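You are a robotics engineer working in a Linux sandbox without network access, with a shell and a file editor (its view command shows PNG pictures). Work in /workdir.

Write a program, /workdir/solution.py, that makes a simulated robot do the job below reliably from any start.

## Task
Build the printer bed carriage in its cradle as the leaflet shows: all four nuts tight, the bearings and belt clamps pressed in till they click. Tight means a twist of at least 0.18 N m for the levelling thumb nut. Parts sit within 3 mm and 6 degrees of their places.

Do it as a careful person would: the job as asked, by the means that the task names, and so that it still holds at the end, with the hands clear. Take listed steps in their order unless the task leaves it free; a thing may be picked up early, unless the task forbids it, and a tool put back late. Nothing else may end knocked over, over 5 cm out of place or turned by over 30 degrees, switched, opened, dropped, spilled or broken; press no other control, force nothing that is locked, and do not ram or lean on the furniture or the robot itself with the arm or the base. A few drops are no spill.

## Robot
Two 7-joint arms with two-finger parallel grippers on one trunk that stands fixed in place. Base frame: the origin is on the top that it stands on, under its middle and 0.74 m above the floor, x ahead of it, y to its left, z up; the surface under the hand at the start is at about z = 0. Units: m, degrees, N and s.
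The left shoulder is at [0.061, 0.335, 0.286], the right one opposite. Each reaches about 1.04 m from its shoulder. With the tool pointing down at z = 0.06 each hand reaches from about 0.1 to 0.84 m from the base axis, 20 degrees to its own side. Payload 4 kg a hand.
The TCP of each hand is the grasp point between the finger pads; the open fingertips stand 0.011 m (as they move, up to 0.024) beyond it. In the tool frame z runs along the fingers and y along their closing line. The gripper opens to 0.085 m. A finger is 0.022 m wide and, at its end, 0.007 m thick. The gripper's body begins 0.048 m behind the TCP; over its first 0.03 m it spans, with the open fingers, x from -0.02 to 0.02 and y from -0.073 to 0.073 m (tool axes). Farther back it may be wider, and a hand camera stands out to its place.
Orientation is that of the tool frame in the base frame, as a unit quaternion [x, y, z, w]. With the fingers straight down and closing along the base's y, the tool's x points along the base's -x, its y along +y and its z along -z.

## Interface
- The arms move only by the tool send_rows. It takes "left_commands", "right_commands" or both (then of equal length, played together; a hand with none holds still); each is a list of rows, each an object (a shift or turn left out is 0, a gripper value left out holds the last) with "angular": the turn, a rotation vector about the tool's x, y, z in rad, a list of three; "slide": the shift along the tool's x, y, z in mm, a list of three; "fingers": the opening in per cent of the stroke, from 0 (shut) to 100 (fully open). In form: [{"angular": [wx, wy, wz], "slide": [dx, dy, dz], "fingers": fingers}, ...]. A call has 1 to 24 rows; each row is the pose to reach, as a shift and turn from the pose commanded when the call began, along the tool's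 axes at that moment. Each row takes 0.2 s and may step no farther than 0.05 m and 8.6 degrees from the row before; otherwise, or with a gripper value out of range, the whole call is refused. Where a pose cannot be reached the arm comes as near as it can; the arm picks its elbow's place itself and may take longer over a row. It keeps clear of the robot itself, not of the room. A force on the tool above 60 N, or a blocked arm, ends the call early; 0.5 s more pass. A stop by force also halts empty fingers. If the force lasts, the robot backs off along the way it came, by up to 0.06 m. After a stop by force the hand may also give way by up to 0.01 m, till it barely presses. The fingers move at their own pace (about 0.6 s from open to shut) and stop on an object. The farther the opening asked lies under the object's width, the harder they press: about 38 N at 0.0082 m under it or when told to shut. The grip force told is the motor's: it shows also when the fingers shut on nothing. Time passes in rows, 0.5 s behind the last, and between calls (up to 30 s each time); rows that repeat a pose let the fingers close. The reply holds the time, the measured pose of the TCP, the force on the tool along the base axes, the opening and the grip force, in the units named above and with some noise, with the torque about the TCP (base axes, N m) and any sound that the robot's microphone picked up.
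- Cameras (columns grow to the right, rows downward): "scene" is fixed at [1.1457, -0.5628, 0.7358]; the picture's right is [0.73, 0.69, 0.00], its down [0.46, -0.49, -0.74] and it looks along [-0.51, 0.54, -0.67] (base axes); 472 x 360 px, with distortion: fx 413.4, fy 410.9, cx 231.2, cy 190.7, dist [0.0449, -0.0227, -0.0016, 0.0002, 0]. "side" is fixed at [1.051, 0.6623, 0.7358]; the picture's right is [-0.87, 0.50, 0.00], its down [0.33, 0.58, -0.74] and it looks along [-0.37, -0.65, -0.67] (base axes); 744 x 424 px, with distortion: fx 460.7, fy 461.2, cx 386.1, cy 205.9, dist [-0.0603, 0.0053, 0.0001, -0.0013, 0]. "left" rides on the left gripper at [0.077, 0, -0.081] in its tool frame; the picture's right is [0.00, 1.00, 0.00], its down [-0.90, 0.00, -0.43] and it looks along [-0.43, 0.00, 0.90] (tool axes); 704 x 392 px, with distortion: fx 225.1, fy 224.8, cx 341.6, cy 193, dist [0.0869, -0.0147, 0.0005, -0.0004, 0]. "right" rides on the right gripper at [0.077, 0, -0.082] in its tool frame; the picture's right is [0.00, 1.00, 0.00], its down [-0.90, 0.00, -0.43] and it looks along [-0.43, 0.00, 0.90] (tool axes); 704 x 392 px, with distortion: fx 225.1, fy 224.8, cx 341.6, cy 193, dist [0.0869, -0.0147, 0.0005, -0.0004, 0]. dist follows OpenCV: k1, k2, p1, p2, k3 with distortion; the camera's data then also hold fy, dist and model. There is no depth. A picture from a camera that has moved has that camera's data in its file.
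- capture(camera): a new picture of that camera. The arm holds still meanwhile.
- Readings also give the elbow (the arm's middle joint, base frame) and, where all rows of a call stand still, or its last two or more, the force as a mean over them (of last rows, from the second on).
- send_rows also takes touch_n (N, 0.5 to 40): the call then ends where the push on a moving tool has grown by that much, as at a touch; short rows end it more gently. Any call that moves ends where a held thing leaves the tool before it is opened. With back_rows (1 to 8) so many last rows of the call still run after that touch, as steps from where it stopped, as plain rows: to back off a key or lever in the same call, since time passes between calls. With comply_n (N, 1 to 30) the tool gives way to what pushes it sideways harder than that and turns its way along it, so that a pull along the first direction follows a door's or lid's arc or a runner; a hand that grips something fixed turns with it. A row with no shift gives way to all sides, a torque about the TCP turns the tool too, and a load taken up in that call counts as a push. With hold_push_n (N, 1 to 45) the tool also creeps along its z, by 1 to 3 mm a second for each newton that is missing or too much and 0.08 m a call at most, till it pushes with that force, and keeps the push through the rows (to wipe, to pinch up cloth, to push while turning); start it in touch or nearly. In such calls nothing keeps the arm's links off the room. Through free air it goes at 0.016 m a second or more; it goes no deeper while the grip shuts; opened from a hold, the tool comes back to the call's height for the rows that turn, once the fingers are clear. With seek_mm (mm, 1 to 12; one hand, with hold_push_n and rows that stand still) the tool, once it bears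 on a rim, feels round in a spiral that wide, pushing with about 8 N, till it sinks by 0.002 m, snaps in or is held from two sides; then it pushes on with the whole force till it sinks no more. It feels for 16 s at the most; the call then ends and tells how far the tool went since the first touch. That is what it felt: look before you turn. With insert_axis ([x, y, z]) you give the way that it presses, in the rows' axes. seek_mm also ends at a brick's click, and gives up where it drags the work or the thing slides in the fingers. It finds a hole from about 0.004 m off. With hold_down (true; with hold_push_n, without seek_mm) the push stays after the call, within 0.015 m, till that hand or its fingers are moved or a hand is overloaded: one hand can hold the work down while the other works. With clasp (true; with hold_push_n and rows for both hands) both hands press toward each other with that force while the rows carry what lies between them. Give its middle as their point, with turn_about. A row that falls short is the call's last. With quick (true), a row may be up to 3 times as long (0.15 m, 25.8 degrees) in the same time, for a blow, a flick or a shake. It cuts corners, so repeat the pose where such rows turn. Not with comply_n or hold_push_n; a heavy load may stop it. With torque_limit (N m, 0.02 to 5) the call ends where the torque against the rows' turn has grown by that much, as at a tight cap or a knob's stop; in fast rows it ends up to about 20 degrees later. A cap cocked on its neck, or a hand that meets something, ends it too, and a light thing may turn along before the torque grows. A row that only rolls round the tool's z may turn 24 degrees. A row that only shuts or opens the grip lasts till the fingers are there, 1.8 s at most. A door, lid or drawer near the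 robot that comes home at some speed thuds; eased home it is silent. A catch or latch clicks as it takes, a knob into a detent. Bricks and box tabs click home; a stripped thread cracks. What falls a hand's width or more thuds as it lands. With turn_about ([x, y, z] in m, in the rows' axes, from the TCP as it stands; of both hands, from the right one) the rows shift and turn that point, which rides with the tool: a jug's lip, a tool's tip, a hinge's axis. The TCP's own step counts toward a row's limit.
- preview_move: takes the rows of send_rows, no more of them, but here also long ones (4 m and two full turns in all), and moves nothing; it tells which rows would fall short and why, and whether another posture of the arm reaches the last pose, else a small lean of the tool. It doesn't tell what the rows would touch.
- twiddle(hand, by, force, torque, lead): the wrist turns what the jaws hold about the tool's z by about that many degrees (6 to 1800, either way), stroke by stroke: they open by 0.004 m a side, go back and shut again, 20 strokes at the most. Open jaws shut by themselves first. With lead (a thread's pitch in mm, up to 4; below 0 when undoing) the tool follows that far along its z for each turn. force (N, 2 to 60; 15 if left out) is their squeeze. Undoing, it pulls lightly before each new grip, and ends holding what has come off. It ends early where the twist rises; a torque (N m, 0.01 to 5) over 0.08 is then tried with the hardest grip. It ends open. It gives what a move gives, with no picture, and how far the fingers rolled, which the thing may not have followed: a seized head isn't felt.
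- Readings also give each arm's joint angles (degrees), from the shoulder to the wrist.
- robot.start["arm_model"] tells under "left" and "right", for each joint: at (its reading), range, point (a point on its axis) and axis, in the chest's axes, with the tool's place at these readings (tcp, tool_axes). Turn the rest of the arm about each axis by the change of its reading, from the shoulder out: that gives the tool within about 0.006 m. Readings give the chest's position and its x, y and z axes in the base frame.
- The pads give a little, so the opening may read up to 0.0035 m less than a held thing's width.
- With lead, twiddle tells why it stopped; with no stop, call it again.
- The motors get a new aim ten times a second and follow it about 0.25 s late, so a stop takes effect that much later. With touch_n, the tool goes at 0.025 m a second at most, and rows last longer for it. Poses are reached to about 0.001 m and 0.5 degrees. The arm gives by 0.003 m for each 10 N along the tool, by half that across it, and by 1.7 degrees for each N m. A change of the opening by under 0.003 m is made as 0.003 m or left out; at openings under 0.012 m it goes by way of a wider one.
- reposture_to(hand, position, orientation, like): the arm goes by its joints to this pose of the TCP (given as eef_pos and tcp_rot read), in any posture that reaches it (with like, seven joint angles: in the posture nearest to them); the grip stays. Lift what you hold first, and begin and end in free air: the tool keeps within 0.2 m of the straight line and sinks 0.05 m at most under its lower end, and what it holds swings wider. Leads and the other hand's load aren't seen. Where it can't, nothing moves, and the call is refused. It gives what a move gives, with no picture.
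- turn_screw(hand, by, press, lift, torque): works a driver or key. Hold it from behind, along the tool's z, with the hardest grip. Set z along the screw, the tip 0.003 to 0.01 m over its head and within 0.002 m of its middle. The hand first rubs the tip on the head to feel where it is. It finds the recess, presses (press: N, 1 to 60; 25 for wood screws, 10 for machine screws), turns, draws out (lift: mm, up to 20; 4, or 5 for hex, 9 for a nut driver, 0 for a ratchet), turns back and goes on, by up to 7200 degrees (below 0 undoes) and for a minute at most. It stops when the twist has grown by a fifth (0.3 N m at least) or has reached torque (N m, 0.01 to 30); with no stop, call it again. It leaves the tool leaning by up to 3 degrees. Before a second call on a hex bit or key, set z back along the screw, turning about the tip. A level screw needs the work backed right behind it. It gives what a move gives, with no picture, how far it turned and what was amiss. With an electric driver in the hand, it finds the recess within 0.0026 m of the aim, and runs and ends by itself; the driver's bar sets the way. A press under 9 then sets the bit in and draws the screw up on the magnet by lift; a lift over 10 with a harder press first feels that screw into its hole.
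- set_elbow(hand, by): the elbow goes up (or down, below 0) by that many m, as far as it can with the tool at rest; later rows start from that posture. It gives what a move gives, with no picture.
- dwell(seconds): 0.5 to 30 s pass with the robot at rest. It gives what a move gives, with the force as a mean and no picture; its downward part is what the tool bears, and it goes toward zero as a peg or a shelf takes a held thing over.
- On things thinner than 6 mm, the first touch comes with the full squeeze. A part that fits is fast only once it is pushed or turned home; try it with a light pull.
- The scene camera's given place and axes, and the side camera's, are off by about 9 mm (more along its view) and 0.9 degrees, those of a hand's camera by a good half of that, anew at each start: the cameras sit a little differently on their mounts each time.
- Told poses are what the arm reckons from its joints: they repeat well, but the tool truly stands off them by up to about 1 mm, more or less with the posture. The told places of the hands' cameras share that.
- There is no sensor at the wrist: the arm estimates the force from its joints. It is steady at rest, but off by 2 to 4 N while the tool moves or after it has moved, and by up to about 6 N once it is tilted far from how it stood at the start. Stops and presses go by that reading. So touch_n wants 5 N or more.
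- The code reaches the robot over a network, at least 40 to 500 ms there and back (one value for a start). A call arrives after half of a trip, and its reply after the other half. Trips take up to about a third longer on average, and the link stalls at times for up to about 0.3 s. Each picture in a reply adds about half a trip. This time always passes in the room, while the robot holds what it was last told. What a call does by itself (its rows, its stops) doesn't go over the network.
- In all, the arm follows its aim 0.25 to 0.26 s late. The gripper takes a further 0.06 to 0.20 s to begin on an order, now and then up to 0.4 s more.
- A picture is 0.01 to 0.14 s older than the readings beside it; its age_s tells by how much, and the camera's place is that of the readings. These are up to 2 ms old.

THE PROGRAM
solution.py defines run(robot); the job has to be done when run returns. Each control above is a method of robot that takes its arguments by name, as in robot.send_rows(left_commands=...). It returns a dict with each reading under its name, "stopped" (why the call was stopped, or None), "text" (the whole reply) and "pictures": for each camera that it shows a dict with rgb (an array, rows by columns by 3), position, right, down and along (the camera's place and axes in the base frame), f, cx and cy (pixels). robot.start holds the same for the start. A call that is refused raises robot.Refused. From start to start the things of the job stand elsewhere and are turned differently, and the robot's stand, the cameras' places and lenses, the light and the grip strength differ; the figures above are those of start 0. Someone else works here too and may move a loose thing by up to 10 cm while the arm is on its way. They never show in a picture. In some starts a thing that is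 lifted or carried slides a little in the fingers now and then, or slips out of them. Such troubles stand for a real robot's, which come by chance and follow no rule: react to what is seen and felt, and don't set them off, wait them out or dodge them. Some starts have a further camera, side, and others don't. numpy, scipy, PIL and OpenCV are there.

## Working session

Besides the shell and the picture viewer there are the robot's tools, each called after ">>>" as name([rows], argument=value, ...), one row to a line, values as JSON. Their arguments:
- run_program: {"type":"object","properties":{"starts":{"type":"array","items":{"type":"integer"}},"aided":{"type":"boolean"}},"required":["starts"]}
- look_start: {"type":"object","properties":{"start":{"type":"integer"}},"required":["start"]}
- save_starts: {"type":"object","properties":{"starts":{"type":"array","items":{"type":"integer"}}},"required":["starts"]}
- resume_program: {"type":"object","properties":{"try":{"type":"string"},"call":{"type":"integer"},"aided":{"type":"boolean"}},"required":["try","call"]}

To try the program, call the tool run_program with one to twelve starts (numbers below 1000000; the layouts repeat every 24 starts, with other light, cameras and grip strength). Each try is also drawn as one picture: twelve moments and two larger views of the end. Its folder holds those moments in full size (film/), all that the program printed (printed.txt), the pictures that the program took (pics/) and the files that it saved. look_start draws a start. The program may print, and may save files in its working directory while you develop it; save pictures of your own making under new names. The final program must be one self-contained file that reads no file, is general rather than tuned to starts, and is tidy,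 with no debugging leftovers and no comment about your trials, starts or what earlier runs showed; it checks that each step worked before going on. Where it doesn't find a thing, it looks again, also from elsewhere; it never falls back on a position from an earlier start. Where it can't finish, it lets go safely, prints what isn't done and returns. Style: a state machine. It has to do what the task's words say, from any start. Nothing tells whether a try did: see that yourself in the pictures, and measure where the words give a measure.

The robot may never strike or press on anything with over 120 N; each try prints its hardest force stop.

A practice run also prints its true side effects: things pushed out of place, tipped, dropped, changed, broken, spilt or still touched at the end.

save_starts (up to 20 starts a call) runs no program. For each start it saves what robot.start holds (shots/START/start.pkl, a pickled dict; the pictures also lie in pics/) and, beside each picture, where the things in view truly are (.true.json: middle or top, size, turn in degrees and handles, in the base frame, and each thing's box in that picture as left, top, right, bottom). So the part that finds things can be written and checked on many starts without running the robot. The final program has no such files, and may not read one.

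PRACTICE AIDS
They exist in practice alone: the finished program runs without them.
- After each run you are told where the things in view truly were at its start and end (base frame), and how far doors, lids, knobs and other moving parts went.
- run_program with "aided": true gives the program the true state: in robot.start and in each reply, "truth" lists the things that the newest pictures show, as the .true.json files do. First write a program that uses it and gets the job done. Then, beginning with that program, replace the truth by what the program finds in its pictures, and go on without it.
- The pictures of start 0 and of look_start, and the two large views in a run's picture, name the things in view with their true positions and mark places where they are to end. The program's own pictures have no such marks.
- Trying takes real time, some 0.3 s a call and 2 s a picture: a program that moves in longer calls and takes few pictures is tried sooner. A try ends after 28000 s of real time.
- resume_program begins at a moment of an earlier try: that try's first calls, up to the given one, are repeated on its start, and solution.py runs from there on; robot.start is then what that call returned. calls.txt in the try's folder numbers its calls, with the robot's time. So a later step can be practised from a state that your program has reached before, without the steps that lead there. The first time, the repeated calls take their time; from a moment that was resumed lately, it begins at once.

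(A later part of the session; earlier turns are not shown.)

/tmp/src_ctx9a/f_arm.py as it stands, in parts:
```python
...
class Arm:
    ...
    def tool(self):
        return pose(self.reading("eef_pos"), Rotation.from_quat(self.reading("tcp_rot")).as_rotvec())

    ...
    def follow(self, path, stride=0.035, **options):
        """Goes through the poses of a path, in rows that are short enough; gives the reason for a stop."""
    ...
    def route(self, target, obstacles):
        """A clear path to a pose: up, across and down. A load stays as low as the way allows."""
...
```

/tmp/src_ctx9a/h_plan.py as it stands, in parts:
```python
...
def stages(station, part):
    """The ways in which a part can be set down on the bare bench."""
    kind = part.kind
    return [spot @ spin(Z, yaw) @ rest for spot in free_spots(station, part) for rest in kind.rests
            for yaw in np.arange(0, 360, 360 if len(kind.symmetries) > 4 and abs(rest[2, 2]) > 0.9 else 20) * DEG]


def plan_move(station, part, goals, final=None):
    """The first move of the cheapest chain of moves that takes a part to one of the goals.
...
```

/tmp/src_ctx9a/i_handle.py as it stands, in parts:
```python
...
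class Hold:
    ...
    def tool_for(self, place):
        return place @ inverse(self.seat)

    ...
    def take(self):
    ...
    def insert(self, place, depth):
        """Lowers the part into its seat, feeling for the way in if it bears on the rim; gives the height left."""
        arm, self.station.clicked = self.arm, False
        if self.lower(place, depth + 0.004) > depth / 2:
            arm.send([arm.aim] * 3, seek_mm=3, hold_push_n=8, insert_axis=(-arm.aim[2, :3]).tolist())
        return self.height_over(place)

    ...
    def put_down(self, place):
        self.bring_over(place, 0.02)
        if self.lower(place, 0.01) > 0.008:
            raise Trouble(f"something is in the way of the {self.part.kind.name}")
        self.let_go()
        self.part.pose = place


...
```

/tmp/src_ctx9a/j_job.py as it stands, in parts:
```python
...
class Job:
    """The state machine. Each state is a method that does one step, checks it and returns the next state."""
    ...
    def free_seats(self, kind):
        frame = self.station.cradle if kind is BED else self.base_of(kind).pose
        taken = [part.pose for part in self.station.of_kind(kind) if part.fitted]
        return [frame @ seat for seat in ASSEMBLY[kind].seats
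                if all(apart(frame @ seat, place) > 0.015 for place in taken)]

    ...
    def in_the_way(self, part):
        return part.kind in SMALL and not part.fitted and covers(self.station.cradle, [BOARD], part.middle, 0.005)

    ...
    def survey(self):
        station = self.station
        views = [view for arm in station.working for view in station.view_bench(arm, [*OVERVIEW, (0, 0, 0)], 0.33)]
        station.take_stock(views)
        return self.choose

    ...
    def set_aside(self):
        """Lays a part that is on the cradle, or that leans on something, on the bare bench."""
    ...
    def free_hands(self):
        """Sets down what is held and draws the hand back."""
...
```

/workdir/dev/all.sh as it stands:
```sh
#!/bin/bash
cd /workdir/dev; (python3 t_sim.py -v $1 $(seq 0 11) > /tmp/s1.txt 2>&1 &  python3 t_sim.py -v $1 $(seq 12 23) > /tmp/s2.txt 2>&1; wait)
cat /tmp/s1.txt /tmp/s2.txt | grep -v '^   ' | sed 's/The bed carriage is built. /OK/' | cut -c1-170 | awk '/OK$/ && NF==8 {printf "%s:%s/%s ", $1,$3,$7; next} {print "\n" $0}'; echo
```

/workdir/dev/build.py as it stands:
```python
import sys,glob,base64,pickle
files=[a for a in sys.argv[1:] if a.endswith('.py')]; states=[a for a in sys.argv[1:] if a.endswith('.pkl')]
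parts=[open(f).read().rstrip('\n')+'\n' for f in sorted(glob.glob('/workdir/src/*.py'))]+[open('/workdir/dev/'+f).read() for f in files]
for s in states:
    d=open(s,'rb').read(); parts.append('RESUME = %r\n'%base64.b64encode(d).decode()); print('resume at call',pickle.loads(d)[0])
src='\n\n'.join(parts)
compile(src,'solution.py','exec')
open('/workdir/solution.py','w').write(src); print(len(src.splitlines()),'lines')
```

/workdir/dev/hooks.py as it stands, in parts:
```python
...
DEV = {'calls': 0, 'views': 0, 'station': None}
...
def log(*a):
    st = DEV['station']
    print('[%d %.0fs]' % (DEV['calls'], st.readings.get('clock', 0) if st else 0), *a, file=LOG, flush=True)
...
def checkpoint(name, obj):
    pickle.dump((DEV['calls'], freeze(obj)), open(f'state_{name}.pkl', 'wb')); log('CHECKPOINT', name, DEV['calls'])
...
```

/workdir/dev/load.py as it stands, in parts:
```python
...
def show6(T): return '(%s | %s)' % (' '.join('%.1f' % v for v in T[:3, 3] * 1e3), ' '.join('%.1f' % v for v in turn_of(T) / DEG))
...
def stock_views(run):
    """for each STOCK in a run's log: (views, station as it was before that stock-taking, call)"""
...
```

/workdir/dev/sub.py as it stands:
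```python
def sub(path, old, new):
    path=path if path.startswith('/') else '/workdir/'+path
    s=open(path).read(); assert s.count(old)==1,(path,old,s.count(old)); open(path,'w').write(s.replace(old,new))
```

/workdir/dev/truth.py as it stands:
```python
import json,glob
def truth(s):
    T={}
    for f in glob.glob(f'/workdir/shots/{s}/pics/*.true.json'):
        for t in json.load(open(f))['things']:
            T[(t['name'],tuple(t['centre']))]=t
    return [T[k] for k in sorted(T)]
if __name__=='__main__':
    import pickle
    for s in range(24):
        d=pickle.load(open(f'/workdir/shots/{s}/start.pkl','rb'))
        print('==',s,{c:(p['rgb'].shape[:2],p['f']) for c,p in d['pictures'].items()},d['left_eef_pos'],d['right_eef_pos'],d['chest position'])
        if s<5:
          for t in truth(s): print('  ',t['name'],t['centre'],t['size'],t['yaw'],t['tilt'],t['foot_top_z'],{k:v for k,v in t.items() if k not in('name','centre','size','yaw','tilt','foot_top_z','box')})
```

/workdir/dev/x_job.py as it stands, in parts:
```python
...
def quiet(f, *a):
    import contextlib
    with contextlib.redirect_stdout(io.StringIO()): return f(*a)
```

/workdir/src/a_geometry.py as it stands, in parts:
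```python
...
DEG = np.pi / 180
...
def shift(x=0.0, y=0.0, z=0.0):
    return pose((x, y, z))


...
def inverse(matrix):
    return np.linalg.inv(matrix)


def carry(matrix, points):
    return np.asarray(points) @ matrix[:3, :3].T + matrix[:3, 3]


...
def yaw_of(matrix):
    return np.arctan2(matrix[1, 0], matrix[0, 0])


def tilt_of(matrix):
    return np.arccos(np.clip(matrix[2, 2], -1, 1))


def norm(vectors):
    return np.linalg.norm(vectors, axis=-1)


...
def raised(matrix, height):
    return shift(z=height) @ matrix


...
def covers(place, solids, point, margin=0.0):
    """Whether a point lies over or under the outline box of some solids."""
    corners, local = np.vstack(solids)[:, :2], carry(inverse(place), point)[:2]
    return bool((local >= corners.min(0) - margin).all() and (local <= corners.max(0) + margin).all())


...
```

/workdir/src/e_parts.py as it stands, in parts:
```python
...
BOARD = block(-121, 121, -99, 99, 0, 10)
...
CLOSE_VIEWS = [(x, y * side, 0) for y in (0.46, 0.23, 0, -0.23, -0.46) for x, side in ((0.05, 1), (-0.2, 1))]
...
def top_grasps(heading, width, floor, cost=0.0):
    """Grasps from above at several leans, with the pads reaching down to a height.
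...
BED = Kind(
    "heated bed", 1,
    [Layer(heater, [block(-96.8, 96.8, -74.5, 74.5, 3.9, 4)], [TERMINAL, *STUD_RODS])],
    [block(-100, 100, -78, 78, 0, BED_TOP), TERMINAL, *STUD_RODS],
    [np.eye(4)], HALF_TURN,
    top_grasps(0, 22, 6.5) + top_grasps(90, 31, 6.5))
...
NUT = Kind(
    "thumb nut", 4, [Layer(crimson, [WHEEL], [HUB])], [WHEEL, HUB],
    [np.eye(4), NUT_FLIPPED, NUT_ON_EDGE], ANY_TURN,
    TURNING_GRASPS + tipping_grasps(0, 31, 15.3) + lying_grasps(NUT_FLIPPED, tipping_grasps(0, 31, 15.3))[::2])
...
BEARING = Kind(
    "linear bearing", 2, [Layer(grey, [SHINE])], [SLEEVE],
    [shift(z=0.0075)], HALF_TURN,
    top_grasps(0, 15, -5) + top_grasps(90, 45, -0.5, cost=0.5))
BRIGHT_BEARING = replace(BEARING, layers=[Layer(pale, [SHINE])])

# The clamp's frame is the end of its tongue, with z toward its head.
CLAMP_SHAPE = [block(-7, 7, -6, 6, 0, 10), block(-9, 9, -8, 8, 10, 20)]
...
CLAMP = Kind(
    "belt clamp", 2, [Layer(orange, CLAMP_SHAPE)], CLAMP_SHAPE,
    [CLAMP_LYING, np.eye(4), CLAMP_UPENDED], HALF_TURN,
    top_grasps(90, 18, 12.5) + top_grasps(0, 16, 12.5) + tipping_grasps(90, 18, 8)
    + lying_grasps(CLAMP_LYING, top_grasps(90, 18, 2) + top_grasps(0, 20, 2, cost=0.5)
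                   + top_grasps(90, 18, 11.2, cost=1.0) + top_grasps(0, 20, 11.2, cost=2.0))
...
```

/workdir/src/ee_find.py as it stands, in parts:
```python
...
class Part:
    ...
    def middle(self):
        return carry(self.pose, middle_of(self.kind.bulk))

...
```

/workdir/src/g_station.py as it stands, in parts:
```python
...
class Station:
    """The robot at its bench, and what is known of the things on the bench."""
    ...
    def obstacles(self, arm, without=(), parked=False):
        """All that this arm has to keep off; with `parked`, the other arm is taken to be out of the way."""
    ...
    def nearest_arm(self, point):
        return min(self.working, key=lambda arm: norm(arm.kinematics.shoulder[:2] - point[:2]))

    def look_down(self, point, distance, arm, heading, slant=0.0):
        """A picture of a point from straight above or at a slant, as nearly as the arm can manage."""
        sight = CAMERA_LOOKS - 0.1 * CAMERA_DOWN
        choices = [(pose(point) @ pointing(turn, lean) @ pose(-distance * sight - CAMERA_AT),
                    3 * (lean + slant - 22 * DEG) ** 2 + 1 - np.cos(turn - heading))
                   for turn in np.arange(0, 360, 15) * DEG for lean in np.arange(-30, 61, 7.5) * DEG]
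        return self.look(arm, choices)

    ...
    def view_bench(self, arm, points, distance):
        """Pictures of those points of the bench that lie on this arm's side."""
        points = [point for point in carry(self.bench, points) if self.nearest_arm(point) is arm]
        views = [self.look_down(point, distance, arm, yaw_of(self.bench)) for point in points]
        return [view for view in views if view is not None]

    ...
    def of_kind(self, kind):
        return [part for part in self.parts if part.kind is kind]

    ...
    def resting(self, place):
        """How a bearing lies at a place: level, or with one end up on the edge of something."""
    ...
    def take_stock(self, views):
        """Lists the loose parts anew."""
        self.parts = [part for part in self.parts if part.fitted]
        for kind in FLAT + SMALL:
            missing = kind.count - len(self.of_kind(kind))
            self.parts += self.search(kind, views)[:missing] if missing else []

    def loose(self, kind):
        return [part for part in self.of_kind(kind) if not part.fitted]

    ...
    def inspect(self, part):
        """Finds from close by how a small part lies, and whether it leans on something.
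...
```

```bash
cd /workdir && python3 - <<'E'
import sys,re; sys.path.insert(0,'dev')
from sub import sub
sub('src/e_parts.py','''    top_grasps(0, 15, -5) + top_grasps(90, 45, -0.5, cost=0.5))
''','''    top_grasps(0, 15, -5) + top_grasps(90, 45, -0.5, cost=0.5)
    + [grasp._replace(tool=shift(off_centre) @ grasp.tool) for grasp in top_grasps(0, 15, -2.5, cost=2.5)[1::2]
       for off_centre in (-0.018, 0.018)])
''')
E
cat > /tmp/f8.py <<'E'
import sys; sys.path.insert(0,'/workdir/dev')
from load import *
for run,call,kind in (('028_start111',1434,BEARING),('028_start107',1138,BEARING),('028_start101',1333,CLAMP),('028_start117',647,NUT)):
    for vs,st,c in stock_views(run):
        if c>=call: break
    st.take_stock(vs); part=max(st.loose(kind),key=lambda p:p.middle[2])
    if kind is BEARING: part.pose=st.resting(part.pose)
    print(run,'stock',part.middle*1e3,tilt_of(part.pose)/DEG)
    t=time.time()
    try: m=plan_move(st,part,stages(st,part)); print('  plan',m.grasp.width,show6(m.start),m.cost,time.time()-t)
    except Trouble as e: print(e,time.time()-t)
E
python3 /tmp/f8.py
```

```text
028_start111 stock [666.665 -75.433  21.504] 0.0
  plan 0.015 (678.0 -85.0 45.6 | 163.1 -59.4 21.5) 6.509662271123215 0.8731348514556885
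028_start107 stock [663.469  48.817  44.503] 0.0
  plan 0.045 (662.3 48.8 67.1 | 179.6 -0.0 11.8) 3.4274155677808036 0.7811582088470459
028_start101 stock [717.604 -51.952  45.004] 89.99999999999999
  plan 0.02 (711.1 -52.0 65.6 | 173.9 -0.0 46.6) 3.847101731929141 3.3145270347595215
028_start117 stock [616.376  69.352  25.3  ] 89.99998213585833
no hand can take the thumb nut to its place 1.6300663948059082
```

```bash
cd /workdir && cat > dev/x_land.py <<'E'
import os
RNG = np.random.default_rng(zlib.crc32(os.getcwd().encode()) + int(time.time() * 1000) % 100000)
IGNORE = []
_search = Station.search
def _ign_search(self, kind, views):
    return [p for p in _search(self, kind, views) if all(n != kind.name or norm((p.middle - q)[:2]) > 0.022 for n, q in IGNORE)]
Station.search = _ign_search
def true_on_board(st):
    st.look_down(st.cradle[:3, 3], 0.3, st.nearest_arm(st.cradle[:3, 3]), yaw_of(st.bench))
    return [t for t in st.readings['truth'] if any(k.name in t['name'] for k in (NUT, BEARING, CLAMP)) and covers(st.cradle, [BOARD], np.array(t['centre']), 0.005)
            and all(norm((np.array(t['centre']) - q)[:2]) > 0.015 for n, q in IGNORE)]
def upended(job):
    st = job.station
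    for part, sign in zip(st.of_kind(CLAMP), (-1, 1)):
        st.inspect(part); job.part = part
        hold = job.take([g for g in stages(st, part) if g[2, 2] * sign > 0.9]); hold.put_down(hold.landing); job.hold = None
    job.survey()
    for part in st.of_kind(CLAMP): st.inspect(part)
def one_drop(job, kind):
    st = job.station
    parts = [p for p in st.loose(kind) if not job.in_the_way(p)]
    if not parts: return
    job.part = part = parts[RNG.integers(len(parts))]
    st.inspect(part)
    seats = job.free_seats(kind); seat = seats[RNG.integers(len(seats))]
    hold = job.take([seat]); arm = hold.arm
    path = arm.route(hold.tool_for(raised(hold.landing, 0.018)), st.obstacles(arm, [part]))
    ks = [k for k in range(1, len(path)) if covers(st.cradle, [BOARD], (path[k] @ hold.seat)[:3, 3], -0.015)]
    k = ks[RNG.integers(len(ks))]
    arm.follow(path[:k]); arm.follow(path[k:k + 2], fingers=hold.opening + 0.012)
    log('INJECTED DROP', kind.name, arm.tool[:3, 3] * 1e3, 'in cradle frame', carry(inverse(st.cradle), arm.tool[:3, 3]) * 1e3)
    job.free_hands()
    first = None
    for attempt in range(3):
        try:
            log('STATE survey'); job.survey()
            truth = true_on_board(st)
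            first = first or [(t['name'].split()[-1], np.round(carry(inverse(st.cradle), t['centre']) * 1e3).astype(int).tolist(), t['tilt']) for t in truth]
            ways = [p for p in st.parts if job.in_the_way(p)]
            if not ways and truth:
                log('STATE look_again'); st.take_stock([v for a in st.working for v in st.view_bench(a, CLOSE_VIEWS[2:8], 0.24)])
                ways = [p for p in st.parts if job.in_the_way(p)]
            if not ways: break
            job.part = ways[0]
            log('STATE inspect_part'); checkpoint('c%04d' % DEV['calls'], job); st.inspect(job.part)
            log('STATE set_aside'); job.set_aside()
            break
        except Trouble as e:
            log('TROUBLE', e); quiet(job.free_hands)
    left = true_on_board(st)
    log('RESULT', kind.name, first, 'attempts', attempt + 1, 'LOST' if left else 'ok')
    for t in left: IGNORE.append((kind.name, np.array(t['centre'])))
    st.parts = [p for p in st.parts if not job.in_the_way(p)]
def run(robot):
    global STOP_AT
    try:
        job = Job(robot); DEV['station'] = job.station
        STOP_AT = BED; quiet(dev_run, job, job.locate)
        try: upended(job)
        except Trouble as e: log('TROUBLE', e); quiet(job.free_hands); job.survey()
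        STOP_AT = NUT; quiet(dev_run, job, job.choose)
        for kind in [CLAMP, BEARING, NUT, CLAMP, BEARING, NUT, BEARING, CLAMP]:
            if job.station.readings['clock'] > 2300: break
            try: one_drop(job, kind)
            except Trouble as e: log('TROUBLE outer', e); quiet(job.free_hands); job.survey()
        log('END')
    except Exception:
        log(traceback.format_exc()); print(traceback.format_exc()[-150:])
E
dev/all.sh && python3 dev/build.py hooks.py x_job.py x_land.py && python3 -c "import solution"
```

```text
0:21/22 1:22/22 2:22/23 3:23/26 4:21/22 5:22/22 6:23/23 7:26/19 8:21/20 9:23/22 10:22/20 11:22/20 12:23/24 13:22/22 14:21/21 15:22/22 16:23/24 17:20/21 18:21/21 19:22/23 20:22/21 21:23/22 22:22/20 23:23/20 
2170 lines
```

>>> run_program(starts=[120,121,122,124,126,128,130,132,134,136,138,140], aided=true)

```text
start 120: the program ran to its end; ended at 2048 s after 890 calls; force stops 0; side effects: none; picture: runs/029_start120/film.png
truly, at the start (base frame, m): heated bed middle [0.745, -0.249, 0.017], turned 92.0 degrees; levelling spring middle [0.621, -0.111, 0.01], turned -41.0 degrees; levelling spring middle [0.575, 0.116, 0.01], turned -86.0 degrees; levelling spring middle [0.595, -0.251, 0.01], turned 16.0 degrees; levelling spring middle [0.542, -0.29, 0.01], turned -25.0 degrees; carriage plate middle [0.687, 0.358, 0.009], turned 1.0 degrees; levelling thumb nut middle [0.493, 0.234, 0.007], turned 101.0 degrees; levelling thumb nut middle [0.474, 0.076, 0.007], turned 55.0 degrees; levelling thumb nut middle [0.498, 0.39, 0.007], turned -35.0 degrees; levelling thumb nut middle [0.517, 0.164, 0.007], turned 167.0 degrees; linear bearing middle [0.472, -0.034, 0.008], turned 153.0 degrees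; belt clamp middle [0.839, 0.19, 0.008], turned 72.0 degrees; linear bearing middle [0.491, -0.374, 0.008], turned 101.0 degrees; belt clamp middle [0.565, -0.025, 0.008], turned -10.0 degrees; leaflet middle [0.288, 0.066, 0.133], turned 91.0 degrees; bearing rest middle [0.505, -0.145, 0.006], turned 90.0 degrees
truly, at the end (base frame, m):

start 121: the program ran to its end; ended at 2439 s after 1195 calls; force stops 0; side effects: none; picture: runs/029_start121/film.png
truly, at the start (base frame, m): heated bed middle [0.749, -0.397, 0.017], turned -1.0 degrees; levelling spring middle [0.525, -0.349, 0.01], turned 124.0 degrees; levelling spring middle [0.624, -0.308, 0.01], turned 102.0 degrees; levelling spring middle [0.449, -0.33, 0.01], turned 16.0 degrees; levelling spring middle [0.732, -0.532, 0.01], turned -65.0 degrees; carriage plate middle [0.819, 0.166, 0.009], turned 90.0 degrees; levelling thumb nut middle [0.604, -0.142, 0.007], turned 63.0 degrees; levelling thumb nut middle [0.688, 0.094, 0.007], turned -45.0 degrees; levelling thumb nut middle [0.56, -0.047, 0.007], turned 29.0 degrees; levelling thumb nut middle [0.691, 0.345, 0.007], turned 138.0 degrees; linear bearing middle [0.54, -0.118, 0.008], turned 161.0 degrees; belt clamp middle [0.47, -0.15, 0.008], turned 128.0 degrees; linear bearing middle [0.689, -0.142, 0.018], turned 142.0 degrees; belt clamp middle [0.676, 0.174, 0.008], turned -43.0 degrees; leaflet middle [0.334, -0.075, 0.133], turned 90.0 degrees; small stock carton middle [0.31, 0.32, 0.045], turned 90.0 degrees
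truly, at the end (base frame, m): heated bed middle [0.74, -0.08, 0.027], turned 90.0 degrees; levelling spring middle [0.677, -0.165, 0.023], turned 48.0 degrees; levelling spring middle [0.677, 0.005, 0.023], turned 4.0 degrees; levelling spring middle [0.804, 0.005, 0.023], turned 76.0 degrees; levelling spring middle [0.804, -0.165, 0.023], turned -95.0 degrees; carriage plate middle [0.741, -0.08, 0.042], turned 90.0 degrees; levelling thumb nut middle [0.604, -0.142, 0.007], turned 63.0 degrees; levelling thumb nut middle [0.62, -0.104, 0.007], turned 90.0 degrees; levelling thumb nut middle [0.56, -0.047, 0.007], turned 29.0 degrees; levelling thumb nut middle [0.691, 0.345, 0.007], turned 138.0 degrees; linear bearing middle [0.758, -0.082, 0.045], turned 92.0 degrees; belt clamp middle [0.741, 0.0, 0.022], turned -178.0 degrees; linear bearing middle [0.763, -0.163, 0.021], turned 74.0 degrees; belt clamp middle [0.721, -0.014, 0.023], turned -157.0 degrees; small stock carton middle [0.31, 0.56, 0.045], turned 87.0 degrees; bearing rest middle [0.555, -0.295, 0.006], turned 90.0 degrees

start 122: the program ran to its end; ended at 2381 s after 1037 calls; force stops 0; side effects: bc nut1 on the floor; picture: runs/029_start122/film.png
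truly, at the start (base frame, m): heated bed middle [0.686, -0.161, 0.017], turned 92.0 degrees; levelling spring middle [0.58, -0.115, 0.01], turned 68.0 degrees; levelling spring middle [0.371, -0.213, 0.01], turned 155.0 degrees; levelling spring middle [0.543, -0.146, 0.01], turned 163.0 degrees; levelling spring middle [0.523, -0.015, 0.01], turned 179.0 degrees; carriage plate middle [0.709, 0.357, 0.009], turned -6.0 degrees; levelling thumb nut middle [0.553, 0.249, 0.007], turned -105.0 degrees; levelling thumb nut middle [0.663, 0.221, 0.007], turned -166.0 degrees; levelling thumb nut middle [0.513, 0.386, 0.007], turned -123.0 degrees; levelling thumb nut middle [0.452, 0.451, 0.007], turned 102.0 degrees; linear bearing middle [0.487, 0.275, 0.008], turned -166.0 degrees; belt clamp middle [0.714, 0.209, 0.008], turned 64.0 degrees; linear bearing middle [0.488, 0.17, 0.008], turned 46.0 degrees; belt clamp middle [0.549, 0.448, 0.008], turned -47.0 degrees; bearing rest middle [0.455, -0.145, 0.006], turned 90.0 degrees; leaflet middle [0.265, 0.083, 0.133], turned 86.0 degrees
truly, at the end (base frame, m): heated bed middle [0.64, 0.069, 0.027], turned 90.0 degrees; levelling spring middle [0.578, -0.016, 0.023], turned 9.0 degrees; levelling spring middle [0.704, -0.016, 0.023], turned 94.0 degrees; levelling spring middle [0.703, 0.154, 0.023], turned 74.0 degrees; levelling spring middle [0.577, 0.153, 0.023], turned 89.0 degrees; carriage plate middle [0.64, 0.069, 0.042], turned 90.0 degrees; levelling thumb nut middle [0.553, 0.249, 0.007], turned -105.0 degrees; levelling thumb nut middle [1.536, -0.568, -0.725], turned 144.0 degrees; levelling thumb nut middle [0.512, 0.386, 0.007], turned -123.0 degrees; levelling thumb nut middle [0.702,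 0.203, 0.012], turned -154.0 degrees; linear bearing middle [0.519, 0.201, 0.008], turned -27.0 degrees; belt clamp middle [0.44, -0.01, 0.01], turned 180.0 degrees; linear bearing middle [0.54, -0.271, 0.008], turned 160.0 degrees; belt clamp middle [0.624, -0.009, 0.021], turned -138.0 degrees; bearing rest middle [0.455, -0.145, 0.006], turned 90.0 degrees; small stock carton middle [0.21, 0.47, 0.045], turned 90.0 degrees

start 124: the program ran to its end; ended at 2258 s after 1122 calls; force stops 0; side effects: bc nut1 on the floor; picture: runs/029_start124/film.png
truly, at the start (base frame, m): heated bed middle [0.782, -0.268, 0.017], turned 91.0 degrees; levelling spring middle [0.663, -0.302, 0.01], turned 173.0 degrees; levelling spring middle [0.646, -0.339, 0.01], turned 139.0 degrees; levelling spring middle [0.587, 0.04, 0.01], turned -173.0 degrees; levelling spring middle [0.561, 0.125, 0.01], turned -142.0 degrees; carriage plate middle [0.776, 0.22, 0.009], turned 73.0 degrees; levelling thumb nut middle [0.611, 0.291, 0.007], turned 121.0 degrees; levelling thumb nut middle [0.504, 0.213, 0.007], turned -160.0 degrees; levelling thumb nut middle [0.518, 0.049, 0.007], turned 111.0 degrees; levelling thumb nut middle [0.58, 0.229, 0.007], turned -164.0 degrees; linear bearing middle [0.554, -0.01, 0.008], turned 87.0 degrees; belt clamp middle [0.468, 0.353, 0.008], turned -130.0 degrees; linear bearing middle [0.538, -0.153, 0.008], turned -19.0 degrees; belt clamp middle [0.645, 0.181, 0.008], turned -157.0 degrees; leaflet middle [0.346, -0.073, 0.133], turned 87.0 degrees; small stock carton middle [0.31, 0.37, 0.045], turned 90.0 degrees
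truly, at the end (base frame, m): heated bed middle [0.74, -0.03, 0.027], turned 90.0 degrees; levelling spring middle [0.678, -0.116, 0.023], turned 97.0 degrees; levelling spring middle [0.804, -0.115, 0.023], turned -178.0 degrees; levelling spring middle [0.677, 0.054, 0.023], turned 82.0 degrees; levelling spring middle [0.804, 0.055, 0.023], turned 144.0 degrees; carriage plate middle [0.741, -0.03, 0.042], turned 90.0 degrees; levelling thumb nut middle [0.806, 0.137, 0.007], turned 52.0 degrees; levelling thumb nut middle [2.239, 2.893, -0.725], turned 67.0 degrees; levelling thumb nut middle [0.516, 0.05, 0.007], turned 111.0 degrees; levelling thumb nut middle [0.58, 0.229, 0.007], turned -164.0 degrees; linear bearing middle [0.537, 0.04, 0.008], turned 51.0 degrees; belt clamp middle [0.725, 0.04, 0.021], turned -173.0 degrees; linear bearing middle [0.702, -0.107, 0.021], turned 51.0 degrees; belt clamp middle [0.712, -0.069, 0.045], turned 45.0 degrees; small stock carton middle [0.31, 0.61, 0.045], turned 87.0 degrees; bearing rest middle [0.555, -0.245, 0.006], turned 90.0 degrees

start 126: the program ran to its end; ended at 2339 s after 1095 calls; force stops 0; side effects: none; picture: runs/029_start126/film.png
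truly, at the start (base frame, m): heated bed middle [0.709, -0.235, 0.017], turned -74.0 degrees; levelling spring middle [0.527, -0.005, 0.01], turned -104.0 degrees; levelling spring middle [0.541, -0.344, 0.01], turned -17.0 degrees; levelling spring middle [0.562, -0.13, 0.01], turned 104.0 degrees; levelling spring middle [0.826, 0.019, 0.01], turned -42.0 degrees; carriage plate middle [0.663, 0.359, 0.009], turned 67.0 degrees; levelling thumb nut middle [0.53, 0.185, 0.007], turned -73.0 degrees; levelling thumb nut middle [0.771, 0.171, 0.007], turned -45.0 degrees; levelling thumb nut middle [0.441, 0.43, 0.007], turned -106.0 degrees; levelling thumb nut middle [0.485, 0.115, 0.007], turned -118.0 degrees; linear bearing middle [0.679, 0.035, 0.018], turned -116.0 degrees; belt clamp middle [0.476, 0.217, 0.008], turned 8.0 degrees; linear bearing middle [0.477, -0.025, 0.008], turned -168.0 degrees; belt clamp middle [0.515, 0.347, 0.008], turned 4.0 degrees; leaflet middle [0.303, 0.006, 0.133], turned 88.0 degrees; bearing rest middle [0.505, -0.195, 0.006], turned 90.0 degrees
truly, at the end (base frame, m): heated bed middle [0.691, 0.02, 0.027], turned -90.0 degrees; levelling spring middle [0.627, 0.104, 0.023], turned 168.0 degrees; levelling spring middle [0.754, 0.105, 0.023], turned -41.0 degrees; levelling spring middle [0.629, -0.065, 0.023], turned 42.0 degrees; levelling spring middle [0.755, -0.065, 0.023], turned -100.0 degrees; carriage plate middle [0.691, 0.02, 0.042], turned 90.0 degrees; levelling thumb nut middle [0.806, 0.076, 0.007], turned 103.0 degrees; levelling thumb nut middle [0.771, 0.171, 0.007], turned -45.0 degrees; levelling thumb nut middle [0.586, 0.192, 0.007], turned 6.0 degrees; levelling thumb nut middle [0.485,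 0.115, 0.007], turned -118.0 degrees; linear bearing middle [0.453, 0.037, 0.008], turned -179.0 degrees; belt clamp middle [0.491, -0.08, 0.01], turned 0.0 degrees; linear bearing middle [0.405, -0.029, 0.008], turned 87.0 degrees; belt clamp middle [0.53, 0.3, 0.008], turned -60.0 degrees; bearing rest middle [0.505, -0.195, 0.006], turned 90.0 degrees; leaflet middle [0.303, 0.006, 0.133], turned 88.0 degrees

start 128: the program ran to its end; ended at 2452 s after 1128 calls; force stops 0; side effects: none; picture: runs/029_start128/film.png
truly, at the start (base frame, m): heated bed middle [0.637, -0.24, 0.017], turned 20.0 degrees; levelling spring middle [0.688, -0.378, 0.01], turned -65.0 degrees; levelling spring middle [0.458, -0.101, 0.01], turned -175.0 degrees; levelling spring middle [0.491, -0.25, 0.01], turned -165.0 degrees; levelling spring middle [0.318, -0.26, 0.01], turned 100.0 degrees; carriage plate middle [0.618, 0.352, 0.009], turned 82.0 degrees; levelling thumb nut middle [0.407, 0.231, 0.007], turned -93.0 degrees; levelling thumb nut middle [0.524, -0.038, 0.007], turned 67.0 degrees; levelling thumb nut middle [0.516, 0.126, 0.007], turned 17.0 degrees; levelling thumb nut middle [0.506, 0.2, 0.007], turned -68.0 degrees; linear bearing middle [0.406, -0.243, 0.008], turned 138.0 degrees; belt clamp middle [0.4, 0.107, 0.008], turned 74.0 degrees; linear bearing middle [0.437, -0.005, 0.008], turned 110.0 degrees; belt clamp middle [0.753, 0.14, 0.008], turned -28.0 degrees; bearing rest middle [0.455, -0.195, 0.006], turned 90.0 degrees; leaflet middle [0.25, 0.046, 0.133], turned 92.0 degrees
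truly, at the end (base frame, m): heated bed middle [0.641, 0.02, 0.027], turned 90.0 degrees; levelling spring middle [0.705, -0.065, 0.023], turned 149.0 degrees; levelling spring middle [0.578, 0.106, 0.023], turned 95.0 degrees; levelling spring middle [0.578, -0.065, 0.023], turned 31.0 degrees; levelling spring middle [0.704, 0.105, 0.023], turned 5.0 degrees; carriage plate middle [0.642, 0.02, 0.042], turned 90.0 degrees; levelling thumb nut middle [0.672, -0.109, 0.015], turned -164.0 degrees; levelling thumb nut middle [0.524, -0.038, 0.007], turned 67.0 degrees; levelling thumb nut middle [0.516, 0.126, 0.007], turned 17.0 degrees; levelling thumb nut middle [0.683, 0.094, 0.02], turned -120.0 degrees; linear bearing middle [0.52, 0.261, 0.008], turned 20.0 degrees; belt clamp middle [0.622, -0.129, 0.01], turned 108.0 degrees; linear bearing middle [0.598, 0.087, 0.021], turned -88.0 degrees; belt clamp middle [0.514, 0.034, 0.009], turned 67.0 degrees; bearing rest middle [0.455, -0.195, 0.006], turned 90.0 degrees; leaflet middle [0.25, 0.046, 0.133], turned 92.0 degrees

start 130: the program ran to its end; ended at 2888 s after 1318 calls; force stops 0; side effects: none; picture: runs/029_start130/film.png
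truly, at the start (base frame, m): heated bed middle [0.74, -0.341, 0.017], turned -1.0 degrees; levelling spring middle [0.521, -0.108, 0.01], turned -70.0 degrees; levelling spring middle [0.439, -0.116, 0.01], turned 74.0 degrees; levelling spring middle [0.803, -0.19, 0.01], turned 105.0 degrees; levelling spring middle [0.518, -0.454, 0.01], turned -6.0 degrees; carriage plate middle [0.73, 0.262, 0.009], turned -56.0 degrees; levelling thumb nut middle [0.548, 0.15, 0.007], turned -7.0 degrees; levelling thumb nut middle [0.663, 0.095, 0.007], turned -60.0 degrees; levelling thumb nut middle [0.477, 0.36, 0.007], turned -108.0 degrees; levelling thumb nut middle [0.54, 0.327, 0.007], turned -6.0 degrees; linear bearing middle [0.744, -0.056, 0.018], turned 82.0 degrees; belt clamp middle [0.438, 0.041, 0.008], turned 122.0 degrees; linear bearing middle [0.49, -0.204, 0.008], turned -16.0 degrees; belt clamp middle [0.749, 0.094, 0.008], turned -64.0 degrees; leaflet middle [0.294, -0.149, 0.133], turned 89.0 degrees; small stock carton middle [0.26, 0.32, 0.045], turned 90.0 degrees
truly, at the end (base frame, m): heated bed middle [0.69, -0.081, 0.027], turned 90.0 degrees; levelling spring middle [0.627, 0.004, 0.023], turned -56.0 degrees; levelling spring middle [0.628, -0.165, 0.023], turned -136.0 degrees; levelling spring middle [0.755, -0.166, 0.023], turned 75.0 degrees; levelling spring middle [0.753, 0.005, 0.023], turned -51.0 degrees; carriage plate middle [0.691, -0.082, 0.042], turned -90.0 degrees; levelling thumb nut middle [0.733, 0.006, 0.028], turned -103.0 degrees; levelling thumb nut middle [0.663, 0.095, 0.007], turned -60.0 degrees; levelling thumb nut middle [0.477, 0.36, 0.007], turned -108.0 degrees; levelling thumb nut middle [0.54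, 0.327, 0.007], turned -6.0 degrees; linear bearing middle [0.507, -0.121, 0.008], turned 100.0 degrees; belt clamp middle [0.49, 0.0, 0.008], turned 20.0 degrees; linear bearing middle [0.677, -0.138, 0.021], turned 69.0 degrees; belt clamp middle [0.692, -0.163, 0.022], turned 83.0 degrees; small stock carton middle [0.26, 0.56, 0.045], turned 87.0 degrees; bearing rest middle [0.505, -0.295, 0.006], turned 90.0 degrees

start 132: the program ran to its end; ended at 2726 s after 1199 calls; force stops 0; side effects: none; picture: runs/029_start132/film.png
truly, at the start (base frame, m): heated bed middle [0.746, -0.2, 0.017], turned 102.0 degrees; levelling spring middle [0.573, -0.002, 0.01], turned -172.0 degrees; levelling spring middle [0.742, -0.054, 0.01], turned 41.0 degrees; levelling spring middle [0.706, -0.36, 0.01], turned -116.0 degrees; levelling spring middle [0.564, -0.21, 0.01], turned -167.0 degrees; carriage plate middle [0.735, 0.473, 0.009], turned -96.0 degrees; levelling thumb nut middle [0.752, 0.315, 0.007], turned -80.0 degrees; levelling thumb nut middle [0.488, 0.301, 0.007], turned -163.0 degrees; levelling thumb nut middle [0.53, 0.501, 0.007], turned -85.0 degrees; levelling thumb nut middle [0.637, 0.305, 0.007], turned -130.0 degrees; linear bearing middle [0.566, 0.033, 0.008], turned -171.0 degrees; belt clamp middle [0.57, 0.198, 0.008], turned 27.0 degrees; linear bearing middle [0.639, 0.1, 0.018], turned 100.0 degrees; belt clamp middle [0.466, 0.428, 0.008], turned -71.0 degrees; leaflet middle [0.312, 0.07, 0.133], turned 90.0 degrees; bearing rest middle [0.505, -0.095, 0.006], turned 90.0 degrees
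truly, at the end (base frame, m): heated bed middle [0.69, 0.12, 0.027], turned 90.0 degrees; levelling spring middle [0.626, 0.203, 0.023], turned 100.0 degrees; levelling spring middle [0.628, 0.034, 0.023], turned -1.0 degrees; levelling spring middle [0.753, 0.205, 0.023], turned -131.0 degrees; levelling spring middle [0.754, 0.035, 0.023], turned -124.0 degrees; carriage plate middle [0.691, 0.119, 0.042], turned -89.0 degrees; levelling thumb nut middle [0.752, 0.315, 0.007], turned -80.0 degrees; levelling thumb nut middle [0.488, 0.301, 0.007], turned -163.0 degrees; levelling thumb nut middle [0.854, 0.141, 0.007], turned -180.0 degrees; levelling thumb nut middle [0.618, 0.265, 0.007], turned 95.0 degrees; linear bearing middle [0.414, -0.017, 0.008], turned -57.0 degrees; belt clamp middle [0.666, 0.027, 0.023], turned -85.0 degrees; linear bearing middle [0.655, 0.083, 0.021], turned 123.0 degrees; belt clamp middle [0.689, 0.047, 0.023], turned 88.0 degrees; bearing rest middle [0.505, -0.095, 0.006], turned 90.0 degrees; leaflet middle [0.302, 0.076, 0.133], turned 88.0 degrees

start 134: the program ran to its end; ended at 2351 s after 1093 calls; force stops 0; side effects: none; picture: runs/029_start134/film.png
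truly, at the start (base frame, m): heated bed middle [0.705, -0.277, 0.017], turned -158.0 degrees; levelling spring middle [0.507, -0.319, 0.01], turned 69.0 degrees; levelling spring middle [0.526, -0.434, 0.01], turned 159.0 degrees; levelling spring middle [0.558, 0.072, 0.01], turned -149.0 degrees; levelling spring middle [0.602, -0.421, 0.01], turned -53.0 degrees; carriage plate middle [0.766, 0.293, 0.009], turned 176.0 degrees; levelling thumb nut middle [0.628, 0.161, 0.007], turned -118.0 degrees; levelling thumb nut middle [0.488, 0.194, 0.007], turned -157.0 degrees; levelling thumb nut middle [0.396, 0.241, 0.007], turned -164.0 degrees; levelling thumb nut middle [0.526, 0.122, 0.007], turned 12.0 degrees; linear bearing middle [0.499, -0.137, 0.008], turned 117.0 degrees; belt clamp middle [0.413, 0.294, 0.008], turned -89.0 degrees; linear bearing middle [0.611, -0.489, 0.008], turned 12.0 degrees; belt clamp middle [0.532, 0.262, 0.008], turned -137.0 degrees; bearing rest middle [0.505, -0.245, 0.006], turned 90.0 degrees; leaflet middle [0.298, -0.078, 0.133], turned 89.0 degrees
truly, at the end (base frame, m): heated bed middle [0.69, -0.03, 0.027], turned -90.0 degrees; levelling spring middle [0.753, 0.056, 0.023], turned -50.0 degrees; levelling spring middle [0.627, 0.054, 0.023], turned 118.0 degrees; levelling spring middle [0.628, -0.115, 0.023], turned -141.0 degrees; carriage plate middle [0.691, -0.031, 0.042], turned 90.0 degrees; levelling thumb nut middle [0.628, 0.161, 0.007], turned -118.0 degrees; levelling thumb nut middle [0.488, 0.194, 0.007], turned -157.0 degrees; levelling thumb nut middle [0.716, -0.036, 0.048], turned 118.0 degrees; levelling thumb nut middle [0.526, 0.122, 0.007], turned 12.0 degrees; linear bearing middle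 [0.499, -0.137, 0.008], turned 117.0 degrees; belt clamp middle [0.621, 0.021, 0.022], turned -177.0 degrees; linear bearing middle [0.664, -0.108, 0.021], turned 104.0 degrees; belt clamp middle [0.431, -0.39, 0.01], turned 160.0 degrees; small stock carton middle [0.26, 0.61, 0.045], turned 87.0 degrees; bearing rest middle [0.505, -0.245, 0.006], turned 90.0 degrees; leaflet middle [0.298, -0.078, 0.133], turned 89.0 degrees

start 136: the program ran to its end; ended at 2509 s after 1138 calls; force stops 0; side effects: bc nut1 on the floor; picture: runs/029_start136/film.png
truly, at the start (base frame, m): heated bed middle [0.709, -0.363, 0.017], turned 78.0 degrees; levelling spring middle [0.523, -0.289, 0.01], turned 95.0 degrees; levelling spring middle [0.536, -0.245, 0.01], turned -131.0 degrees; levelling spring middle [0.752, -0.045, 0.01], turned 88.0 degrees; levelling spring middle [0.524, -0.198, 0.01], turned -67.0 degrees; carriage plate middle [0.668, 0.233, 0.009], turned 18.0 degrees; levelling thumb nut middle [0.494, 0.141, 0.007], turned 35.0 degrees; levelling thumb nut middle [0.501, 0.423, 0.007], turned 68.0 degrees; levelling thumb nut middle [0.442, 0.337, 0.007], turned 52.0 degrees; levelling thumb nut middle [0.57, 0.394, 0.007], turned -11.0 degrees; linear bearing middle [0.472, 0.048, 0.008], turned 149.0 degrees; belt clamp middle [0.43, 0.255, 0.008], turned -108.0 degrees; linear bearing middle [0.42, -0.415, 0.008], turned 137.0 degrees; belt clamp middle [0.436, -0.068, 0.008], turned -127.0 degrees; leaflet middle [0.241, 0.006, 0.133], turned 91.0 degrees; bearing rest middle [0.455, -0.245, 0.006], turned 90.0 degrees
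truly, at the end (base frame, m): heated bed middle [0.641, -0.03, 0.027], turned 90.0 degrees; levelling spring middle [0.704, 0.055, 0.023], turned 34.0 degrees; levelling spring middle [0.578, -0.115, 0.023], turned 153.0 degrees; levelling spring middle [0.704, -0.114, 0.023], turned 28.0 degrees; levelling spring middle [0.578, 0.055, 0.023], turned -127.0 degrees; carriage plate middle [0.641, -0.03, 0.042], turned 90.0 degrees; levelling thumb nut middle [0.48, -0.091, 0.007], turned -5.0 degrees; levelling thumb nut middle [0.446, -2.046, -0.733], turned 139.0 degrees; levelling thumb nut middle [0.442, 0.337, 0.007], turned 52.0 degrees; levelling thumb nut middle [0.57, 0.394, 0.007], turned -11.0 degrees; linear bearing middle [0.666, -0.016, 0.045], turned -86.0 degrees; belt clamp middle [0.675, -0.092, 0.023], turned 115.0 degrees; linear bearing middle [0.42, -0.415, 0.008], turned 137.0 degrees; belt clamp middle [0.44, -0.05, 0.01], turned 0.0 degrees; bearing rest middle [0.455, -0.245, 0.006], turned 90.0 degrees; small stock carton middle [0.21, 0.61, 0.045], turned 87.0 degrees

start 138: the program ran to its end; ended at 2332 s after 1037 calls; force stops 0; side effects: none; picture: runs/029_start138/film.png
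truly, at the start (base frame, m): heated bed middle [0.726, -0.258, 0.017], turned -167.0 degrees; levelling spring middle [0.566, -0.322, 0.01], turned -110.0 degrees; levelling spring middle [0.569, -0.251, 0.01], turned 80.0 degrees; levelling spring middle [0.624, 0.047, 0.01], turned 97.0 degrees; levelling spring middle [0.521, 0.051, 0.01], turned 6.0 degrees; carriage plate middle [0.77, 0.286, 0.009], turned -149.0 degrees; levelling thumb nut middle [0.616, -0.001, 0.007], turned 112.0 degrees; levelling thumb nut middle [0.429, 0.306, 0.007], turned -177.0 degrees; levelling thumb nut middle [0.517, 0.268, 0.007], turned 96.0 degrees; levelling thumb nut middle [0.613, 0.517, 0.007], turned 6.0 degrees; linear bearing middle [0.55, 0.189, 0.008], turned -166.0 degrees; belt clamp middle [0.568, 0.305, 0.008], turned -43.0 degrees; linear bearing middle [0.543, -0.392, 0.008], turned 64.0 degrees; belt clamp middle [0.521, 0.105, 0.008], turned -172.0 degrees; leaflet middle [0.342, -0.008, 0.133], turned 88.0 degrees; bearing rest middle [0.555, -0.195, 0.006], turned 90.0 degrees
truly, at the end (base frame, m): heated bed middle [0.74, 0.019, 0.027], turned -90.0 degrees; levelling spring middle [0.804, 0.105, 0.023], turned -139.0 degrees; levelling spring middle [0.679, -0.066, 0.023], turned 6.0 degrees; levelling spring middle [0.677, 0.103, 0.023], turned 7.0 degrees; levelling spring middle [0.805, -0.065, 0.023], turned -69.0 degrees; carriage plate middle [0.741, 0.019, 0.042], turned -90.0 degrees; levelling thumb nut middle [0.616, -0.001, 0.007], turned 112.0 degrees; levelling thumb nut middle [0.429, 0.306, 0.007], turned -177.0 degrees; levelling thumb nut middle [0.506, 0.273, 0.007], turned 97.0 degrees; levelling thumb nut middle [0.715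, 0.105, 0.02], turned -93.0 degrees; linear bearing middle [0.54, 0.102, 0.008], turned 0.0 degrees; belt clamp middle [0.52, -0.061, 0.01], turned -40.0 degrees; linear bearing middle [0.768, -0.037, 0.035], turned -138.0 degrees; belt clamp middle [0.752, 0.169, 0.008], turned -156.0 degrees; bearing rest middle [0.555, -0.195, 0.006], turned 90.0 degrees; leaflet middle [0.342, -0.008, 0.133], turned 88.0 degrees

start 140: the program ran to its end; ended at 2370 s after 1039 calls; force stops 0; side effects: none; picture: runs/029_start140/film.png
truly, at the start (base frame, m): heated bed middle [0.678, -0.325, 0.017], turned 2.0 degrees; levelling spring middle [0.389, -0.269, 0.01], turned -177.0 degrees; levelling spring middle [0.735, -0.175, 0.01], turned 76.0 degrees; levelling spring middle [0.479, -0.004, 0.01], turned 61.0 degrees; levelling spring middle [0.432, 0.063, 0.01], turned 10.0 degrees; carriage plate middle [0.634, 0.209, 0.009], turned 94.0 degrees; levelling thumb nut middle [0.503, 0.311, 0.007], turned 163.0 degrees; levelling thumb nut middle [0.381, 0.154, 0.007], turned 178.0 degrees; levelling thumb nut middle [0.486, 0.11, 0.007], turned -87.0 degrees; levelling thumb nut middle [0.649, 0.368, 0.007], turned 85.0 degrees; linear bearing middle [0.537, -0.209, 0.008], turned 134.0 degrees; belt clamp middle [0.474, -0.162, 0.008], turned 1.0 degrees; linear bearing middle [0.437, -0.344, 0.008], turned -3.0 degrees; belt clamp middle [0.525, 0.015, 0.008], turned 19.0 degrees; bearing rest middle [0.455, -0.245, 0.006], turned 90.0 degrees; leaflet middle [0.241, 0.002, 0.133], turned 88.0 degrees
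truly, at the end (base frame, m): heated bed middle [0.641, -0.031, 0.027], turned -90.0 degrees; levelling spring middle [0.704, 0.053, 0.023], turned 123.0 degrees; levelling spring middle [0.704, -0.116, 0.023], turned -29.0 degrees; levelling spring middle [0.578, -0.116, 0.023], turned -32.0 degrees; levelling spring middle [0.578, 0.055, 0.023], turned -51.0 degrees; carriage plate middle [0.642, -0.031, 0.042], turned 90.0 degrees; levelling thumb nut middle [0.503, 0.311, 0.007], turned 163.0 degrees; levelling thumb nut middle [0.44, -0.009, 0.007], turned -170.0 degrees; levelling thumb nut middle [0.486, 0.11, 0.007], turned -87.0 degrees; levelling thumb nut middle [0.649, 0.368, 0.007], turned 85.0 degrees; linear bearing middle [0.603, -0.117, 0.021], turned 36.0 degrees; belt clamp middle [0.617, -0.027, 0.045], turned -51.0 degrees; linear bearing middle [0.581, 0.21, 0.008], turned 179.0 degrees; belt clamp middle [0.677, -0.101, 0.023], turned -92.0 degrees; bearing rest middle [0.455, -0.245, 0.006], turned 90.0 degrees; small stock carton middle [0.21, 0.61, 0.045], turned 87.0 degrees
```

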